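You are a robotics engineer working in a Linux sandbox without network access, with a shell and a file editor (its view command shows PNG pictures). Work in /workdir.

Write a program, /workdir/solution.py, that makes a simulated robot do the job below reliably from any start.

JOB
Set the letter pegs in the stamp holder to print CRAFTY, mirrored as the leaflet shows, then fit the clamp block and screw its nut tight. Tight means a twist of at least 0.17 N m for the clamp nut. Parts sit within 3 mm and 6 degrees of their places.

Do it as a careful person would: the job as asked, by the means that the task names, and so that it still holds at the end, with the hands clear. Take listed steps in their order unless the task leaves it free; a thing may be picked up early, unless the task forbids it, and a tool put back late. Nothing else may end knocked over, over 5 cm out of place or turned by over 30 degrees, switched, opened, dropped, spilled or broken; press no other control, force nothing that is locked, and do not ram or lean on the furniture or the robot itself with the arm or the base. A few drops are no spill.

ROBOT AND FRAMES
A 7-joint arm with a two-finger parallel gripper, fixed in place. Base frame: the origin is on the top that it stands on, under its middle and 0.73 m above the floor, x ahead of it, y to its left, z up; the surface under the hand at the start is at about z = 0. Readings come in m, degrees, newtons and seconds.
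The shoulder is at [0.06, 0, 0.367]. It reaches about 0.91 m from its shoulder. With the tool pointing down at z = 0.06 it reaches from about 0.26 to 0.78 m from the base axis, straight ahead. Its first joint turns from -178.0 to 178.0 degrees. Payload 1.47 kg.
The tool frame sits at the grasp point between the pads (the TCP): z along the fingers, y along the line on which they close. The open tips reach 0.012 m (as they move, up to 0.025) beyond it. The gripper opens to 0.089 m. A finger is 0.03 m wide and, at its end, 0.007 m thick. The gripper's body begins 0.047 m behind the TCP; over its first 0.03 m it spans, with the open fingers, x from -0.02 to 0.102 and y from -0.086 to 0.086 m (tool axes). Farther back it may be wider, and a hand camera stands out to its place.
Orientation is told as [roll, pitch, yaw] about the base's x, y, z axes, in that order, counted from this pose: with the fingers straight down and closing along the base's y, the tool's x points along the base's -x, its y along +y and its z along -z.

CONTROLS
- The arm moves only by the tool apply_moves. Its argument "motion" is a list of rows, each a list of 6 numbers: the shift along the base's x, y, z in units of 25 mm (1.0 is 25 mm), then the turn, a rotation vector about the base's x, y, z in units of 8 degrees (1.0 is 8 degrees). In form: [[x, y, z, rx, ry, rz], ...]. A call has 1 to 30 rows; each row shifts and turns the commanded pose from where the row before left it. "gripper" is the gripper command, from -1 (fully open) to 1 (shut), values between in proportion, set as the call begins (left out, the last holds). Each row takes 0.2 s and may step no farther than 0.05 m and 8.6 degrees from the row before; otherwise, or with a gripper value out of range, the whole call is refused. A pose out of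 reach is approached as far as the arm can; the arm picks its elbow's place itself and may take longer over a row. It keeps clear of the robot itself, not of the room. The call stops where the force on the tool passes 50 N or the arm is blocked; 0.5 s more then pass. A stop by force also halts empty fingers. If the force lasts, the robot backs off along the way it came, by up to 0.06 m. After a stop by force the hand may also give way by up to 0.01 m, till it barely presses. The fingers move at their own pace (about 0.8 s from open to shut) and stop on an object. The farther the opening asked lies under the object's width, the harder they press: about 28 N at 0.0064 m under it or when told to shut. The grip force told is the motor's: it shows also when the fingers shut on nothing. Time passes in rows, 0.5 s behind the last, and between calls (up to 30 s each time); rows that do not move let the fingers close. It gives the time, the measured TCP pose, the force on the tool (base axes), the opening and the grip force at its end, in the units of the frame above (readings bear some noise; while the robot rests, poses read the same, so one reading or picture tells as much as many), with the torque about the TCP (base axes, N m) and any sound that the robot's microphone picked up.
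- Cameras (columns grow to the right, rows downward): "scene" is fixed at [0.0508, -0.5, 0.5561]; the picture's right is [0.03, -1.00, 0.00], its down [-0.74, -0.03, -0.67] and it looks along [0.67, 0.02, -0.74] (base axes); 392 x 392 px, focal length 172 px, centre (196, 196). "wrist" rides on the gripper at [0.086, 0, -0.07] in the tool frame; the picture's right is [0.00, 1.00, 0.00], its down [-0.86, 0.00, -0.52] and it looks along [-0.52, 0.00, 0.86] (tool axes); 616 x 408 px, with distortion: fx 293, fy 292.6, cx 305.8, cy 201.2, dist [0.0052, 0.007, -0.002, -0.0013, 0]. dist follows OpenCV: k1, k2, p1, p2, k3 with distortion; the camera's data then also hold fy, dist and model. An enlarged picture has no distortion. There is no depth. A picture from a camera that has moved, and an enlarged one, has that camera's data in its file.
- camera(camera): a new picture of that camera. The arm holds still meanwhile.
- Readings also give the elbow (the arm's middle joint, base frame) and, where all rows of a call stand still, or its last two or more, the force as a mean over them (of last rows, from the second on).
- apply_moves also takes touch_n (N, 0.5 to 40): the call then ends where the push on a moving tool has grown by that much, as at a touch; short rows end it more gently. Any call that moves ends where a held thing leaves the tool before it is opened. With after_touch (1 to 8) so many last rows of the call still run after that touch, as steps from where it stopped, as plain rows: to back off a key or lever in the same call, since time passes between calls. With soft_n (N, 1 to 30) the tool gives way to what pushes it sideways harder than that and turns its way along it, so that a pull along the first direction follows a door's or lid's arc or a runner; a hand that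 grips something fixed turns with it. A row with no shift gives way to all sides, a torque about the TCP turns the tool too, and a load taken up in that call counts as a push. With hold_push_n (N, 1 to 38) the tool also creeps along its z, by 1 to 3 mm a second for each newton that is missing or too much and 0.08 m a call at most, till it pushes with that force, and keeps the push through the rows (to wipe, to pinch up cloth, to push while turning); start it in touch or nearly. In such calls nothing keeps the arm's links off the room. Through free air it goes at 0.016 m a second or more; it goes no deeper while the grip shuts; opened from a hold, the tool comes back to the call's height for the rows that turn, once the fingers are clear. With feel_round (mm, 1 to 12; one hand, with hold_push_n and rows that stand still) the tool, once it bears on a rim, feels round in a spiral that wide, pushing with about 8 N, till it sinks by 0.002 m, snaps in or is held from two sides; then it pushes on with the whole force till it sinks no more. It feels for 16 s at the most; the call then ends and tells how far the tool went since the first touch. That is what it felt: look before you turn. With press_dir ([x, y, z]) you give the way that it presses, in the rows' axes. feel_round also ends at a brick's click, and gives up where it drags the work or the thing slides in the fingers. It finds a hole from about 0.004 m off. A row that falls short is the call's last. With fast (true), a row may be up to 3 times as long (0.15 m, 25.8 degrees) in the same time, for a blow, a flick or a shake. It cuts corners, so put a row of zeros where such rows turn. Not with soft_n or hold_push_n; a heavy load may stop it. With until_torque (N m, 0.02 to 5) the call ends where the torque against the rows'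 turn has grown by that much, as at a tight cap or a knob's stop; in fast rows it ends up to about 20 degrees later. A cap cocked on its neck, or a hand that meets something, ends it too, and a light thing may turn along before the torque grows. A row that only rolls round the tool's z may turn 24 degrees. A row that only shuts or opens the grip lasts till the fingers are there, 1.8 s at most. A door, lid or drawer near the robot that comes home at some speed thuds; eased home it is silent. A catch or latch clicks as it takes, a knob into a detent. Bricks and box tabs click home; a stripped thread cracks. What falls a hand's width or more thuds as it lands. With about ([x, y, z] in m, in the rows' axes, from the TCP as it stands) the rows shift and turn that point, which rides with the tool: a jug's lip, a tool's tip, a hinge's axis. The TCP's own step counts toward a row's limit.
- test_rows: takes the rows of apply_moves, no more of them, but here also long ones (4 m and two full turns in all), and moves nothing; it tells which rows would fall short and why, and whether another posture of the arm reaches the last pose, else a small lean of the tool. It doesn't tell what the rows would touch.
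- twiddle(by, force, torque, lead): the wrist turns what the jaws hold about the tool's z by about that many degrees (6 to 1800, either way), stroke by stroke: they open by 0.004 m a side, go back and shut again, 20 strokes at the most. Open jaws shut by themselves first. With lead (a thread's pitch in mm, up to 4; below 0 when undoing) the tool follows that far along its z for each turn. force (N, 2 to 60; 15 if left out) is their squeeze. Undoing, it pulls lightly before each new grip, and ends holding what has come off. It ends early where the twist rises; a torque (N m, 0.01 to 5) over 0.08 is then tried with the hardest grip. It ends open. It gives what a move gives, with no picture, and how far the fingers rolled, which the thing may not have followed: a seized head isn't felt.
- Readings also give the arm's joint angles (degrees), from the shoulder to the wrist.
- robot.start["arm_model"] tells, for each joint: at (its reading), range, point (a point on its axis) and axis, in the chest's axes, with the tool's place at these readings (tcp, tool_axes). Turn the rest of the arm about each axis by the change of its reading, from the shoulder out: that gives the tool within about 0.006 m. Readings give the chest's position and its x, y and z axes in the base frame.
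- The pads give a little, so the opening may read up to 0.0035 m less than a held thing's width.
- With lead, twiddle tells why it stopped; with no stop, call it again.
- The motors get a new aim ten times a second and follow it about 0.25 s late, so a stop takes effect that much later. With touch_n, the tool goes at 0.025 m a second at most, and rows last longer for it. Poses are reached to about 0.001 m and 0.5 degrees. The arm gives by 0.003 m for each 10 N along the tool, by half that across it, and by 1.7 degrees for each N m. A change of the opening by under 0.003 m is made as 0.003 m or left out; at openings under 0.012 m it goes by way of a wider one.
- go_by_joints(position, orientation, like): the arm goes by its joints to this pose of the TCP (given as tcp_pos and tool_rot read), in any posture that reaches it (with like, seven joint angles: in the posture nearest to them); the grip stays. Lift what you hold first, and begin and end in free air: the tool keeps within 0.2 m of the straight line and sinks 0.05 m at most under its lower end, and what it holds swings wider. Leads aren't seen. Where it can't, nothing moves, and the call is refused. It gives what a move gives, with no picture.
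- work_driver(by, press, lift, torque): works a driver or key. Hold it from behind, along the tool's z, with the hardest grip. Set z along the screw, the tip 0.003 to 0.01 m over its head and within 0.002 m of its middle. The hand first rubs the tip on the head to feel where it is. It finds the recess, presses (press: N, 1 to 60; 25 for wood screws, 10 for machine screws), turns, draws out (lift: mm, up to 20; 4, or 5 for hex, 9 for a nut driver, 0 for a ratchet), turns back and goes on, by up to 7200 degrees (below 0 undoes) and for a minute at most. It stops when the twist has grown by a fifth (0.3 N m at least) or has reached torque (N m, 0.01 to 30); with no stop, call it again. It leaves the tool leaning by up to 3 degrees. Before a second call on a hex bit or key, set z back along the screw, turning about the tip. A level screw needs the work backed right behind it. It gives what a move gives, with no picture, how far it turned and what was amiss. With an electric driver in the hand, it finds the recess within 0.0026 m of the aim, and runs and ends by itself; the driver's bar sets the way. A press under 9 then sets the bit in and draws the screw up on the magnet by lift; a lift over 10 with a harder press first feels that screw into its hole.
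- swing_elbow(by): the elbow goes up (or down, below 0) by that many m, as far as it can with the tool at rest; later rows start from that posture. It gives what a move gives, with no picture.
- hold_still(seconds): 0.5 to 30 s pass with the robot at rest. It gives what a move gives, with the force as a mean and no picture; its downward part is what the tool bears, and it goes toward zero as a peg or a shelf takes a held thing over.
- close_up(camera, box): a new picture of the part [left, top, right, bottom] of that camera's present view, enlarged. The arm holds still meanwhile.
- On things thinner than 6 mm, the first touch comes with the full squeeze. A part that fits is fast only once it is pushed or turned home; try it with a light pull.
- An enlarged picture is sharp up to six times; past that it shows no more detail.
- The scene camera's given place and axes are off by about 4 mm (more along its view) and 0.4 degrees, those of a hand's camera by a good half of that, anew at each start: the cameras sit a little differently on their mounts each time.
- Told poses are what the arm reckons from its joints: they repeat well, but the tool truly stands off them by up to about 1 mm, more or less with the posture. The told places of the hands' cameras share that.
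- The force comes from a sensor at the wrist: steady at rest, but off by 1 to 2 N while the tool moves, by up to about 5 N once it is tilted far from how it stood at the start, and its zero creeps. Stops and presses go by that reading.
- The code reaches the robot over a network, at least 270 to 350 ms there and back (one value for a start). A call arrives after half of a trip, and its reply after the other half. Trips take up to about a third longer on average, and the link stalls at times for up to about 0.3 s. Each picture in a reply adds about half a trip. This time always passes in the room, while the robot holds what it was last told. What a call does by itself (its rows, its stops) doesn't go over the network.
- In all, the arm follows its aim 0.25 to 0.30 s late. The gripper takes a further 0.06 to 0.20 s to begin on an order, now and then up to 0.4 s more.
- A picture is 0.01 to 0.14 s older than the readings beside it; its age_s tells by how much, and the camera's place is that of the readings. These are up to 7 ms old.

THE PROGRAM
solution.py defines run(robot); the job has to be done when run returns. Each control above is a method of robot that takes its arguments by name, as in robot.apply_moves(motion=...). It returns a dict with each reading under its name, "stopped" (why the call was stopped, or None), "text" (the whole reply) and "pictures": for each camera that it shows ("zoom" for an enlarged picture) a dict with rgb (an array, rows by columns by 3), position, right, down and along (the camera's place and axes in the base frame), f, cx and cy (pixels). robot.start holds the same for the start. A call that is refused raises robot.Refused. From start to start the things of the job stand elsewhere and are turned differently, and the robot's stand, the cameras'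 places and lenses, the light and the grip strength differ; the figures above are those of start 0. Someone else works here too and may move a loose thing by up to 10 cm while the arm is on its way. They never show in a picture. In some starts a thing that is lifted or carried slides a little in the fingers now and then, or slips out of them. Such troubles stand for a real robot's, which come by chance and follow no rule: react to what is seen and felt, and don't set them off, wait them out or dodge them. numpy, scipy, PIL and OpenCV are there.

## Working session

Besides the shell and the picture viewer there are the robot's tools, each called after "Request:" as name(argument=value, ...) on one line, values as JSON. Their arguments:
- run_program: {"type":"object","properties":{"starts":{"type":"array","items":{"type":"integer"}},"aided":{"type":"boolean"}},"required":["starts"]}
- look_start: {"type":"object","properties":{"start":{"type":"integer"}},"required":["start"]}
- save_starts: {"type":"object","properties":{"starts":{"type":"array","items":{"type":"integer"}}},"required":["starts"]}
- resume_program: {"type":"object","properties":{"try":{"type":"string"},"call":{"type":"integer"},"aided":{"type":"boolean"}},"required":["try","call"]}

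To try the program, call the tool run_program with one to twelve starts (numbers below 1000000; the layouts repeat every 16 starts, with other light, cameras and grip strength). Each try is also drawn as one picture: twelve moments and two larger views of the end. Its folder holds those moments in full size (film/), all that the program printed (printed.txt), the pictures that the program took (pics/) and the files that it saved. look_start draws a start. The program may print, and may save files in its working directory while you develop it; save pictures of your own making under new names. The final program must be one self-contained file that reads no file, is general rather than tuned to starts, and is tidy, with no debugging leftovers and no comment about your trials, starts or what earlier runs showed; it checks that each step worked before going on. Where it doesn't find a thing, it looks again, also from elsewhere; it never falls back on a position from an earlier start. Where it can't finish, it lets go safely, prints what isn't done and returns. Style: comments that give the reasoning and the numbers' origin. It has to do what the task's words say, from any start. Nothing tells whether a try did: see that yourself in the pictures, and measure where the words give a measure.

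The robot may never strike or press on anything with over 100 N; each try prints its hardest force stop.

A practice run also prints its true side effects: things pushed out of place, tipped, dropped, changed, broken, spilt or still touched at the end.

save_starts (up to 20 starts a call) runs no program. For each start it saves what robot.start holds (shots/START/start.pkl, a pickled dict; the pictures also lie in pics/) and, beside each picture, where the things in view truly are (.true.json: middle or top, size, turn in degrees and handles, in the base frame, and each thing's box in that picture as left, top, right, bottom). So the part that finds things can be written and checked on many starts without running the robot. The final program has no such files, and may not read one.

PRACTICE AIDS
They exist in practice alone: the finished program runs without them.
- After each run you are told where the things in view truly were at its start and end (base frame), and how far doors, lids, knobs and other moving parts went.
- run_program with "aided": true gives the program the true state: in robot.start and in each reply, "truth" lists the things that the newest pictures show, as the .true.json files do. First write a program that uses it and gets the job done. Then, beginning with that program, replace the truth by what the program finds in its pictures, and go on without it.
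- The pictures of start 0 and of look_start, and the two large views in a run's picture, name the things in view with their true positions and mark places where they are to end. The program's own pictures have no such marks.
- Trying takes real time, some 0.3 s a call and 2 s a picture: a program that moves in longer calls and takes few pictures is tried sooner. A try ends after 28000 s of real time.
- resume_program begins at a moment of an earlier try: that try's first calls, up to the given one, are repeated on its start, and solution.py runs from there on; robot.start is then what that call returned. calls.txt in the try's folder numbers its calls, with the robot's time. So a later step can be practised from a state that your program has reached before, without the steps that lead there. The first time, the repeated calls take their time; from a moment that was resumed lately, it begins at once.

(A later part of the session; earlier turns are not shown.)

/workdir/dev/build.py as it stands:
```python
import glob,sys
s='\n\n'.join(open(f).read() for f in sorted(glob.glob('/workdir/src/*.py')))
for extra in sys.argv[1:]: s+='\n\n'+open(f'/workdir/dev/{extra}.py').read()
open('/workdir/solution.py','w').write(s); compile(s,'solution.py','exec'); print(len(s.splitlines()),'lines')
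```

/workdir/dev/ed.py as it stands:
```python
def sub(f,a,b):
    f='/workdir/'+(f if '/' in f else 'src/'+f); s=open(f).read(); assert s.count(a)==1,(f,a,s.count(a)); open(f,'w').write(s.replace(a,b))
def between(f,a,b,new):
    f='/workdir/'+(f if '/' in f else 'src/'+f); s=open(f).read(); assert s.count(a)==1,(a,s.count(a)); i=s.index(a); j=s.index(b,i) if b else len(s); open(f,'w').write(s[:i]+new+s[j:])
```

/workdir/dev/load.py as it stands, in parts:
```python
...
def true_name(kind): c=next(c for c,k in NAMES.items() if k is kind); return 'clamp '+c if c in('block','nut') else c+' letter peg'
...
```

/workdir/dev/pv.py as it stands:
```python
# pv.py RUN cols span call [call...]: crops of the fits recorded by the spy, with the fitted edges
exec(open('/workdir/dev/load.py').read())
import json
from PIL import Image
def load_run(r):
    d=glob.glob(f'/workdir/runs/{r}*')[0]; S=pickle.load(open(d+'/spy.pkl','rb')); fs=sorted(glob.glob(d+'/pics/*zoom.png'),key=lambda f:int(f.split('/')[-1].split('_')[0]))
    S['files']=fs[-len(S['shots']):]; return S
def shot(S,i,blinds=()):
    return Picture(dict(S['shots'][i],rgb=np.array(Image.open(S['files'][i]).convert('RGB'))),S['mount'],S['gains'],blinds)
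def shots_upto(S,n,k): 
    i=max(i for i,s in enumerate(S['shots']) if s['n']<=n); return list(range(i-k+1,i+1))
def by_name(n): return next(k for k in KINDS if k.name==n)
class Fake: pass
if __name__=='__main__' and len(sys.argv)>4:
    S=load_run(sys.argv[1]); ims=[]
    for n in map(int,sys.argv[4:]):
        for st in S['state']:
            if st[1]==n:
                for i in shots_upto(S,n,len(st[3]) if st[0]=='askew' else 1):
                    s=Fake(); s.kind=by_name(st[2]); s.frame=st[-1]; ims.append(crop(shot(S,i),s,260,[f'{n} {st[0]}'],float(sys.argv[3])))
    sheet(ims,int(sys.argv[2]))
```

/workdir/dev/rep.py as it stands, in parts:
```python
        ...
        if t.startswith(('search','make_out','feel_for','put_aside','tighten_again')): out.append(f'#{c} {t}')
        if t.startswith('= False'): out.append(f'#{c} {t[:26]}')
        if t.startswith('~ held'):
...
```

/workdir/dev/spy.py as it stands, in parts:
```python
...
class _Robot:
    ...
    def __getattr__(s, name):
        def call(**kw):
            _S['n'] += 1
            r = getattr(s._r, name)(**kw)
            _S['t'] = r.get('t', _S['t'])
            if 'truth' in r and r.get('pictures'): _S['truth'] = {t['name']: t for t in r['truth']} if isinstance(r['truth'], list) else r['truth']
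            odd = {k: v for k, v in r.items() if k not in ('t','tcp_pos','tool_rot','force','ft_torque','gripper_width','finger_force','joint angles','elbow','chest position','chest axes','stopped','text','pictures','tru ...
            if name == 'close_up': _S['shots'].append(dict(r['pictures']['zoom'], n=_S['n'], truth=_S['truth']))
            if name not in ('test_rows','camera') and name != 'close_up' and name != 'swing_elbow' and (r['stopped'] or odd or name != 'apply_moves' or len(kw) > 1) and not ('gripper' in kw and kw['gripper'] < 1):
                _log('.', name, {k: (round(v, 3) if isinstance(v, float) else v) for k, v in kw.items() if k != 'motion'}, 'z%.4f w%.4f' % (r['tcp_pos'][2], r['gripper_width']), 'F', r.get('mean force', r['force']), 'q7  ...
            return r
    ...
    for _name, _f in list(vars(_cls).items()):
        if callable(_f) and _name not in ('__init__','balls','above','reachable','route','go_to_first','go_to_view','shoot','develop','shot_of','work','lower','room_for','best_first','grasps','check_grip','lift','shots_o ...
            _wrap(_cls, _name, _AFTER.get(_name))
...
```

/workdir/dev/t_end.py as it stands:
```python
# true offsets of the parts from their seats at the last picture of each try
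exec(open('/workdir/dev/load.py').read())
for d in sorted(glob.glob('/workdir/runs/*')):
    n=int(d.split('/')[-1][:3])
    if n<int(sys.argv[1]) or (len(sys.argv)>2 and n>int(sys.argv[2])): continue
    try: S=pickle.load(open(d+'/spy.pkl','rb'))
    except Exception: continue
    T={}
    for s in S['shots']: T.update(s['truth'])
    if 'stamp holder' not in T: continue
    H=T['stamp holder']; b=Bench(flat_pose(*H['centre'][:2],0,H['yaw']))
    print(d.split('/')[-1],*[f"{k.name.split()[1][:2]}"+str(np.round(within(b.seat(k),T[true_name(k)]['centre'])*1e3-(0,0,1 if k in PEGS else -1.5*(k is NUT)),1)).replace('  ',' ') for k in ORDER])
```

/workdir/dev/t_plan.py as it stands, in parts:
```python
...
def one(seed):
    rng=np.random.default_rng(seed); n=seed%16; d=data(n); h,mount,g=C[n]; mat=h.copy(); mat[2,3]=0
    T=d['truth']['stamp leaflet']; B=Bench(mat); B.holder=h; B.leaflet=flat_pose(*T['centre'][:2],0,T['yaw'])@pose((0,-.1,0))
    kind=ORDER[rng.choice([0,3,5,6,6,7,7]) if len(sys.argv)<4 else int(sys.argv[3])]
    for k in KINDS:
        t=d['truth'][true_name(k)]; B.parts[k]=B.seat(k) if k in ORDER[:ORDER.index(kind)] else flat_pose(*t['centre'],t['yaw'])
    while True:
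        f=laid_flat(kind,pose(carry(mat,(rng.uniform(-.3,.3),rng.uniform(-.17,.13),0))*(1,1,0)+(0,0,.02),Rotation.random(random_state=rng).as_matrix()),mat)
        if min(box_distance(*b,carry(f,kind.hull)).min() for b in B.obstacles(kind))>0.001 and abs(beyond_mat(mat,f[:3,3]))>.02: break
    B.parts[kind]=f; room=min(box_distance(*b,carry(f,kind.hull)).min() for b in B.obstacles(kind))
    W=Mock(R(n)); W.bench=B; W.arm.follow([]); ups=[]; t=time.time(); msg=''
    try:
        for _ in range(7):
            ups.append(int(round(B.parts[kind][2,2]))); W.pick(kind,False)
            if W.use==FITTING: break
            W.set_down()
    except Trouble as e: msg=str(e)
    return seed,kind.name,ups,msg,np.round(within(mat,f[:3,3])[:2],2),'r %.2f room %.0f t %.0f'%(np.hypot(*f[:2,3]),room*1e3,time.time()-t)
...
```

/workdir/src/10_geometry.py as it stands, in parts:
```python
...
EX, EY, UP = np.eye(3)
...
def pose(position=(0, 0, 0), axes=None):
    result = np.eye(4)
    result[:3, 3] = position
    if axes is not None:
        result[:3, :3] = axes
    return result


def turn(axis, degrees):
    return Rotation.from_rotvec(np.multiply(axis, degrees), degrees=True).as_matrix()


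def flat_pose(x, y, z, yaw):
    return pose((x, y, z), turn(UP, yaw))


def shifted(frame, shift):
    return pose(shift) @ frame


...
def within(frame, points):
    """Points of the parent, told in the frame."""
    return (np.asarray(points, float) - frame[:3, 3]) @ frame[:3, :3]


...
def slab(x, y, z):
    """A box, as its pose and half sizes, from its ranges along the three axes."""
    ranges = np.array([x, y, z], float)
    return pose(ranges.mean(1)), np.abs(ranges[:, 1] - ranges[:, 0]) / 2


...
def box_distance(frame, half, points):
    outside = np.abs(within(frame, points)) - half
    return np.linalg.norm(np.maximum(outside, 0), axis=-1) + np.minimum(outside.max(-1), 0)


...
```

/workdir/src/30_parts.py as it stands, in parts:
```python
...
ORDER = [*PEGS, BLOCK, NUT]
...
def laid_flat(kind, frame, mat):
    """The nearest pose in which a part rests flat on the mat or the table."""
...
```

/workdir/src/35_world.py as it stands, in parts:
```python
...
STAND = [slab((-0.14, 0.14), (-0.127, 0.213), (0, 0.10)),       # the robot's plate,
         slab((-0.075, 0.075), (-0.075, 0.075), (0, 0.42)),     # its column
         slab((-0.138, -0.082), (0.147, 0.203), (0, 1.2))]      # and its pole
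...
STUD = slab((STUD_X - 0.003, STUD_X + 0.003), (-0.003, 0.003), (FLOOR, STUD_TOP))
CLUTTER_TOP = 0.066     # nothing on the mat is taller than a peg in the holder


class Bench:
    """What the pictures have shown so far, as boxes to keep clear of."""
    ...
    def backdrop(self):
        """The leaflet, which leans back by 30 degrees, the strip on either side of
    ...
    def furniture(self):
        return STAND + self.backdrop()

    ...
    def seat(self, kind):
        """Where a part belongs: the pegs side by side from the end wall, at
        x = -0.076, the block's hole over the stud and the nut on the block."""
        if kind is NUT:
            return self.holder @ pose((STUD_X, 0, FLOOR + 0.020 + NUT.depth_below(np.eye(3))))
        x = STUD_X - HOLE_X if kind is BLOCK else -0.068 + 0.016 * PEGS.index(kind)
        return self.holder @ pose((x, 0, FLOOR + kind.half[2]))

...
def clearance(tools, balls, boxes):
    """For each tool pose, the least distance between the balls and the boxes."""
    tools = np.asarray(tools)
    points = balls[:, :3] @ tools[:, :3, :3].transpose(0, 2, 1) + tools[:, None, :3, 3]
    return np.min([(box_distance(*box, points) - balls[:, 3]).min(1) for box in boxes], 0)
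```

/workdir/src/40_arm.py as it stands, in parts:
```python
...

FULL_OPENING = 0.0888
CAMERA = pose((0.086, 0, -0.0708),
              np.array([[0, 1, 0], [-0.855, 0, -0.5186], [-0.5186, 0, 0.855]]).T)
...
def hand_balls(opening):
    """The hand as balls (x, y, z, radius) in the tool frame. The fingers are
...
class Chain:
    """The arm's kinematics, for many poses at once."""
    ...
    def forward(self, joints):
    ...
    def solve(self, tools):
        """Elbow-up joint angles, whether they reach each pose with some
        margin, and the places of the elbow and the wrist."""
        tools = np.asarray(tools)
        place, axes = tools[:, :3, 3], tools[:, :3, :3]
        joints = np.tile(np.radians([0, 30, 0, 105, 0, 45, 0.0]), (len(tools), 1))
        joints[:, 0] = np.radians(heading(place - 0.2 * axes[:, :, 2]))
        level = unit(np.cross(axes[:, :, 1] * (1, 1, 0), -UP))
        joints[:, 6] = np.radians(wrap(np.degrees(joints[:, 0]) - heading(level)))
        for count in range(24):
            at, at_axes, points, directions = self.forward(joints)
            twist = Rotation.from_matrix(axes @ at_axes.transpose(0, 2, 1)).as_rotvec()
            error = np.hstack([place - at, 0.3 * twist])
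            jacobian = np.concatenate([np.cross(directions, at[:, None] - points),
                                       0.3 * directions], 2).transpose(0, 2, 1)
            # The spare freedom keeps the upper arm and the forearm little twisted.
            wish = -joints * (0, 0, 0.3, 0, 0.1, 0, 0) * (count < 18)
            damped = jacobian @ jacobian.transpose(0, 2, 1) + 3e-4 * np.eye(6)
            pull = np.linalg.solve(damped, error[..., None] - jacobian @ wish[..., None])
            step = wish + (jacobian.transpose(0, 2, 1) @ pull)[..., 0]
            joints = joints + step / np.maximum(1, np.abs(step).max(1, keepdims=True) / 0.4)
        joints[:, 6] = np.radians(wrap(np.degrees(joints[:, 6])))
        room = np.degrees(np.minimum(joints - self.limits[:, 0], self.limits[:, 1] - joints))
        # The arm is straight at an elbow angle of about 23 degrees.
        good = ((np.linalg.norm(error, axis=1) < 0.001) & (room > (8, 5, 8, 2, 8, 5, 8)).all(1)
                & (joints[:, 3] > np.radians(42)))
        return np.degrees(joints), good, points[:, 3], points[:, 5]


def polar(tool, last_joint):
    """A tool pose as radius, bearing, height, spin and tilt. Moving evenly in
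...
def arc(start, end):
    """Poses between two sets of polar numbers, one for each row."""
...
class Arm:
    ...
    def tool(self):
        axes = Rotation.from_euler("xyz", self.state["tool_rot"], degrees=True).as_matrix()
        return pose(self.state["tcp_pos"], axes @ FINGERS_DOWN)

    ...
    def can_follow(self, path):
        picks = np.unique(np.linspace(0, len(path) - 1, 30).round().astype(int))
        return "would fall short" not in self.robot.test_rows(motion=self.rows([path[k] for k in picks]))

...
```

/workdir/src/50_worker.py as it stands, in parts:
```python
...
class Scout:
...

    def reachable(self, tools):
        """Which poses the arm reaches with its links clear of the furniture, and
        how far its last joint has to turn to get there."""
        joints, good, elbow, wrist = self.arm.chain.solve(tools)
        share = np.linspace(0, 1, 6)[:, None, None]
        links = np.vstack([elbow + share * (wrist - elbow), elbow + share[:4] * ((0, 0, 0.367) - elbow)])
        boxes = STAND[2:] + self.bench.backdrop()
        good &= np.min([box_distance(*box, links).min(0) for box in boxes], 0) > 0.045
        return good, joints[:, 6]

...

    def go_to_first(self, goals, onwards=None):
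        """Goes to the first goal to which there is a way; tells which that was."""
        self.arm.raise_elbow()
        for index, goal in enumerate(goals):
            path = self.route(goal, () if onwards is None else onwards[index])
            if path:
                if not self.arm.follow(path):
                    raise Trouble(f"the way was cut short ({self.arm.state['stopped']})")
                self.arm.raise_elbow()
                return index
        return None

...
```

```bash
cd /workdir; grep -B6 -A6 "blocked" runs/023_start12/log.txt | cut -c8-200; python - <<'E'
exec(open('/workdir/dev/pv.py').read().split("if __name__")[0])
for run,calls in (('023_start15',(107,128)),):
    S=load_run(run); st=pickle.load(open('/workdir/shots/15/start.pkl','rb')); ch=Chain(st)
    for n in calls:
        s=S['shots'][shots_upto(S,n,1)[0]]; cam=pose(s['position'],np.transpose([s['right'],s['down'],s['along']])); tool=cam@np.linalg.inv(CAMERA)
        for dz in (0,-.03,-.06):
            t=shifted(tool,dz*UP); j,g,e,w=ch.solve([t]); print(n,t[:3,3],t[:3,2],j[0].round(0),'wrist',w[0],'cam',(t@CAMERA)[:3,3],'room',clearance([t],hand_balls(.03),STAND))
E
```

```text
#216  bring_over_spot
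#218  look_at_hold
#219   ~ held 0.78 [ 65.  92.   0.  50. 100.] was [ 0.1  0.  23.7] true [ 2.  -0.3 24. ]
#219   = hold [ 2.3  0.  23. ] swivel 68.9 err [-0.6  0.6  1.7] dyaw -0.1 tilt 1/0
#219  note
#219   = peg P 0.90 at [140.1 -68.7  23. ] err [0.7 0.6 0. ] dyaw 0.1 tilt 0/0
#221  . apply_moves {'touch_n': 4} z0.0333 w0.0200 F [0.3, 0.1, 0.9] q7 -24 stopped in row 3: the arm was blocked (forearm on  {'the forearm leant on something, up to 16 N': '', 'stops so far':
#222  . apply_moves {} z0.0340 w0.0200 F [0.37, 0.05, 0.8] q7 -24  {'the forearm leant on something, up to 9 N': '', 'stops so far': 1}
#222  let_go
#224   . apply_moves {} z0.0954 w0.0341 F [0.4, 0.02, 0.81] q7 -29  {'stops so far': 1}
#224 pick peg C
#224  come_over peg C
#226   . apply_moves {} z0.0977 w0.0341 F [0.32, -0.07, 0.08] q7 15  {'stops so far': 1}
107 [ 0.23 -0.05  0.1 ] [-0.16 -0.04 -0.99] [-16. -15.   2. 179.  -9.  25. -17.] wrist [ 0.2  -0.04  0.36] cam [ 0.33 -0.03  0.16] room [0.07]
107 [ 0.23 -0.05  0.07] [-0.16 -0.04 -0.99] [-19.  -2.   1. 177. -22.  14.  -9.] wrist [ 0.2  -0.05  0.33] cam [ 0.33 -0.03  0.12] room [0.07]
107 [ 0.23 -0.05  0.04] [-0.16 -0.04 -0.99] [  5.  12. -19. 176. -11.   2. -14.] wrist [ 0.2  -0.04  0.3 ] cam [ 0.33 -0.03  0.1 ] room [0.07]
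128 [ 0.23 -0.05  0.1 ] [-0.17 -0.03 -0.99] [-15. -15.   1. 179.  -9.  25. -17.] wrist [ 0.2  -0.04  0.36] cam [ 0.33 -0.03  0.15] room [0.07]
128 [ 0.23 -0.05  0.07] [-0.17 -0.03 -0.99] [-18.  -2.   1. 177. -19.  14. -10.] wrist [ 0.2  -0.04  0.33] cam [ 0.33 -0.03  0.12] room [0.07]
128 [ 0.23 -0.05  0.04] [-0.17 -0.03 -0.99] [  4.  11. -18. 175. -12.   3. -13.] wrist [ 0.2  -0.04  0.3 ] cam [ 0.33 -0.03  0.1 ] room [0.07]
```

```bash
cd /workdir; python - <<'E'
exec(open('/workdir/dev/pv.py').read().split("if __name__")[0])
S=load_run('023_start12'); st=pickle.load(open('/workdir/shots/12/start.pkl','rb')); ch=Chain(st)
mat=S['holder'].copy(); mat[2,3]=0; B=Bench(mat); B.leaflet=S['leaflet']
s=S['shots'][shots_upto(S,219,1)[0]]; cam=pose(s['position'],np.transpose([s['right'],s['down'],s['along']])); tool=cam@np.linalg.inv(CAMERA)
for z in (tool[2,3],.033):
    t=tool.copy(); t[2,3]=z; j,g,e,w=ch.solve([t]); pts=ch.forward(np.radians(j))[2][0]
    print(t[:3,3],t[:3,2],j[0].round(0),'mat',within(mat,t[:3,3])); print(np.round(pts,3).tolist()); print('in mat',within(mat,pts[3:]).round(3).tolist())
    print([round(float(box_distance(*b,np.linspace(pts[3],pts[5],20)).min()),3) for b in B.furniture()])
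print(within(mat,S['leaflet'][:3,3]), np.round(ch.points,3).tolist(), np.degrees(ch.zero))
E
ls runs/023_start12/film; grep -n "^22[01] " runs/023_start12/calls.txt
```

```text
[ 0.13 -0.43  0.1 ] [ 0.47 -0.82 -0.34] [-127.   66.   19.  148.  -43.  -78.  -37.] mat [ 0.02 -0.1   0.1 ]
[[0.06, -0.0, 0.367], [0.06, -0.0, 0.367], [-0.1, -0.215, 0.486], [-0.098, -0.241, 0.441], [0.044, -0.184, 0.125], [0.044, -0.184, 0.125], [0.06, -0.303, 0.149]]
in mat [[-0.162, -0.328, 0.441], [-0.22, -0.186, 0.125], [-0.22, -0.186, 0.125], [-0.1, -0.17, 0.149]]
[0.062, 0.109, 0.354, 0.401, 0.386, 0.573, 0.596]
[ 0.13 -0.43  0.03] [ 0.47 -0.82 -0.34] [-122.   78.   14.  136.  -46.  -81.  -37.] mat [ 0.02 -0.1   0.03]
[[0.06, -0.0, 0.367], [0.06, -0.0, 0.367], [-0.093, -0.243, 0.426], [-0.088, -0.258, 0.376], [0.043, -0.184, 0.059], [0.043, -0.184, 0.059], [0.06, -0.303, 0.084]]
in mat [[-0.146, -0.318, 0.376], [-0.22, -0.187, 0.059], [-0.22, -0.187, 0.059], [-0.1, -0.17, 0.084]]
[0.057, 0.109, 0.354, 0.386, 0.371, 0.563, 0.597]
[-0.01  0.18  0.  ] [[0.06, -0.0, 0.367], [0.06, -0.0, 0.367], [0.066, 0.021, 0.659], [0.054, -0.03, 0.663], [-0.024, -0.35, 0.542], [-0.024, -0.35, 0.542], [-0.042, -0.423, 0.444]] [-105.75   -4.34    2.14  127.4     0.18   57.05   76.32]
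00_0s.png
01_19s.png
02_70s.png
03_93s.png
04_121s.png
05_171s.png
06_219s.png
07_313s.png
08_393s.png
09_486s.png
10_732s.png
11_780s.png
220:220 437.2 s apply_moves
221:221 440.9 s apply_moves
```

```bash
cd /workdir; cat > /tmp/e12.py <<'E'
exec(open('/workdir/dev/ed.py').read())
between('50_worker.py','    def reachable(self, tools):','    def go_to_first(','''    def room_for_links(self, elbows, wrists):
        """The links are about 0.1 m thick. With the hand nearly level, the wrist comes low."""
        share = np.linspace(0, 1, 6)[:, None, None]
        links = np.vstack([elbows + share * (wrists - elbows), elbows + share[:4] * (SHOULDER - elbows)])
        boxes = [STAND[0], STAND[2], CLUTTER, *self.bench.backdrop()]
        return np.min([box_distance(*box, links).min(0) for box in boxes], 0) - 0.05

    def reachable(self, tools):
        """Which poses the arm reaches with its links clear of everything, and
        where its last joint then stands."""
        joints, good, elbows, wrists = self.arm.chain.solve(tools)
        return good & (self.room_for_links(elbows, wrists) > 0.01), joints[:, 6]

    def route(self, goal, onward=()):
        """A way to the goal over all that lies on the bench, and as low as may be,
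        provided that the arm can go on from there through the onward poses."""
        arm, balls = self.arm, self.balls()
        good, last_joint = self.reachable([goal, *onward])
        if not good.all():
            return None

        def room(tools):
            return min(clearance(tools, balls, [CLUTTER, *self.bench.furniture()]).min(),
                       self.room_for_links(*arm.chain.solve(tools)[2:]).min())

        least = min(0.005, room([arm.tool, goal]) - 0.002)
        ends = polar(arm.tool, arm.state["joint angles"][6]), polar(goal, last_joint[0])
        for height, inner, outer in ((0, 0, 1), (0.15, 0, 1), (0.15, 0.36, 0.68), (0.22, 0.36, 0.62), (0.3, 0.38, 0.55)):
            bends = [np.r_[np.clip(end[0], inner, outer), end[1], max(end[2], height), end[3:]] for end in ends]
            legs = [arc(a, b) for a, b in zip([ends[0], *bends], [*bends, ends[1]]) if np.any(a != b)]
            # A still row at each bend keeps the lagging arm from cutting the corner.
            path = [each for leg in legs for each in leg + leg[-1:]][:-1] or [goal]
            if room(path) > least and arm.can_follow([*path, *onward]):
                return path
        return None

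''')
sub('35_world.py','''CLUTTER_TOP = 0.066     # nothing on the mat is taller than a peg in the holder
''','''CLUTTER_TOP = 0.066     # nothing on the mat is taller than a peg in the holder
CLUTTER = slab((-2, 2), (-2, 2), (0, CLUTTER_TOP))
''')
sub('40_arm.py','FULL_OPENING = 0.0888\n','SHOULDER = np.array([0.06, 0, 0.367])\nFULL_OPENING = 0.0888\n')
sub('40_arm.py','''        # The arm is straight at an elbow angle of about 23 degrees.
        good = ((np.linalg.norm(error, axis=1) < 0.001) & (room > (8, 5, 8, 2, 8, 5, 8)).all(1)''','''        # The arm is straight at an elbow angle of about 23 degrees, and close to itself when fully folded.
        good = ((np.linalg.norm(error, axis=1) < 0.001) & (room > (8, 5, 8, 6, 8, 5, 8)).all(1)''')
sub('dev/spy.py',"'lift','shots_over',","'lift','shots_over','room_for_links',")
sub('dev/spy.py',"and 'joints allow' not in k}","and 'joints allow' not in k and 'stops so' not in k}")
sub('dev/rep.py',"        if t.startswith('= False')","        if 'blocked' in t or 'leant' in t or 'fell short' in t: out.append(f'#{c} ARM '+t[t.find('q7'):][:70])\n        if t.startswith('= False')")
sub('dev/t_plan.py',"    B.parts[kind]=f;","""    if len(sys.argv)>4:
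        kind=ORDER[seed//16]
        for k in ORDER: t=d['truth'][true_name(k)]; B.parts[k]=B.seat(k) if k in ORDER[:seed//16] else laid_flat(k,flat_pose(*t['centre'],t['yaw'])@pose(axes=turn(EX,90*(t['tilt']>45))),mat)
        f=B.parts[kind]
    B.parts[kind]=f;""")
E
python /tmp/e12.py; time OMP_NUM_THREADS=1 timeout 570 python dev/t_plan.py 0 128 0 x
```

```text
Counter({('peg', '[1]', ''): 75, ('nut', '[1]', ''): 13, ('peg', '[1, 1]', ''): 12, ('block', '[1]', ''): 12, ('peg', '[0, 1]', ''): 8, ('block', '[1, 1]', ''): 3, ('nut', '[1, 1]', ''): 3, ('peg', '[0, 0, 1]', ''): 1, ('block', '[0, 1]', ''): 1})
real	0m29.132s
user	0m48.156s
sys	0m2.758s
```

```bash
cd /workdir; time OMP_NUM_THREADS=1 timeout 570 python dev/t_plan.py 100 128
```

```text
Counter({('block', '[0, 1]', ''): 22, ('peg', '[0, 1]', ''): 21, ('nut', '[0, 1]', ''): 14, ('peg', '[-1, 0, 1]', ''): 12, ('peg', '[0, 0, 1]', ''): 11, ('peg', '[1]', ''): 9, ('block', '[1]', ''): 9, ('nut', '[-1, 0, 1]', ''): 8, ('nut', '[0, 0, 1]', ''): 6, ('peg', '[1, 1]', ''): 4, ('block', '[1, 1]', ''): 3, ('nut', '[-1, -1, 0, 1]', ''): 3, ('nut', '[0]', 'put aside (rough)'): 3, ('block', '[0, 0, 1]', ''): 2, ('nut', '[1, 1]', ''): 1})
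146 clamp nut [0] put aside (rough) [-0.07 -0.04] r 0.38 room 4 t 1
161 clamp nut [0] put aside (rough) [ 0.13 -0.1 ] r 0.52 room 7 t 1
226 clamp nut [0] put aside (rough) [-0.27  0.07] r 0.33 room 18 t 1
real	2m18.314s
user	4m0.483s
sys	0m11.552s
```

```bash
cd /workdir; git status --short | head; git log --oneline | head -5; wc -l src/*.py
```

```text
   96 src/10_geometry.py
  175 src/20_pictures.py
  120 src/25_bench.py
  393 src/30_parts.py
   86 src/35_world.py
  212 src/40_arm.py
  153 src/45_grasps.py
  221 src/50_worker.py
  179 src/60_hands.py
  239 src/70_job.py
 1874 total
bash: git: command not found
```

```bash
cd /workdir; python dev/build.py spy; python -c "import ast;ast.parse(open('solution.py').read())"; wc -l solution.py
```

```text
1972 lines
1972 solution.py
```

Request:
run_program(starts=[12], aided=true)

```text
start 12: the program ran to its end; ended at 800 s after 326 calls; force stops 0; side effects: none; picture: runs/024_start12/film.png
truly, at the start (base frame, m): red letter peg middle [0.187, -0.661, 0.024], turned 55.0 degrees; white letter peg middle [0.145, -0.487, 0.024], turned 27.0 degrees; orange letter peg middle [0.321, -0.225, 0.024], turned -70.0 degrees; blue letter peg middle [0.141, -0.373, 0.024], turned -124.0 degrees; yellow letter peg middle [0.298, -0.739, 0.008], turned 75.0 degrees; green letter peg middle [0.387, -0.292, 0.008], turned 6.0 degrees; clamp block middle [0.279, -0.365, 0.016], turned 105.0 degrees; clamp nut middle [0.32, -0.495, 0.012], turned 13.0 degrees; pink letter peg middle [0.16, -0.545, 0.024], turned -90.0 degrees; stamp holder middle [0.23, -0.405, 0.033], turned -90.0 degrees; stamp project board middle [0.23, -0.405, 0.007], turned -90.0 degrees
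truly, at the end (base frame, m): red letter peg middle [0.23, -0.336, 0.046], turned -90.0 degrees; white letter peg middle [0.23, -0.352, 0.046], turned -90.0 degrees; orange letter peg middle [0.23, -0.368, 0.046], turned -90.0 degrees; blue letter peg middle [0.23, -0.384, 0.046], turned -90.0 degrees; yellow letter peg middle [0.231, -0.4, 0.046], turned -90.0 degrees; green letter peg middle [0.231, -0.416, 0.046], turned -90.0 degrees; clamp block middle [0.231, -0.451, 0.038], turned -90.0 degrees; clamp nut middle [0.231, -0.464, 0.054], turned -154.0 degrees; stamp holder middle [0.23, -0.404, 0.033], turned -90.0 degrees; stamp project board middle [0.23, -0.405, 0.007], turned -90.0 degrees; pink letter peg middle [0.16, -0.545, 0.024], turned -90.0 degrees; purple letter peg middle [0.3, -0.175, 0.024], turned 0.0 degrees; stamp leaflet middle [0.509, -0.406, 0.133], turned -94.0 degrees
The stamp is set and its nut is tight.
t 799 cpu 35 calls 326
```

```bash
cd /workdir; mkdir -p backup && cp -r src backup/src_$(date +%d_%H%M); python dev/rep.py 24; python dev/t_end.py 24
```

```text
024_start12 799.4 s: #117 R turni 20 p30; #124 R ~ held 0.66; #143 R turni 20 p20; #187 C turni 20 p0; #194 C ~ held 0.66; #212 C turni 20 p20; #259 block turni 50 p0
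024_start12 Y[0. 0. 0.] T[-0. 0. 0.] F[0. 0. 0.] A[0. 0. 0.] R[0. 1. 0.] C[-0. 1. 0.] bl[0. 1. 0.] nu[ 0. 1. -0.]
```

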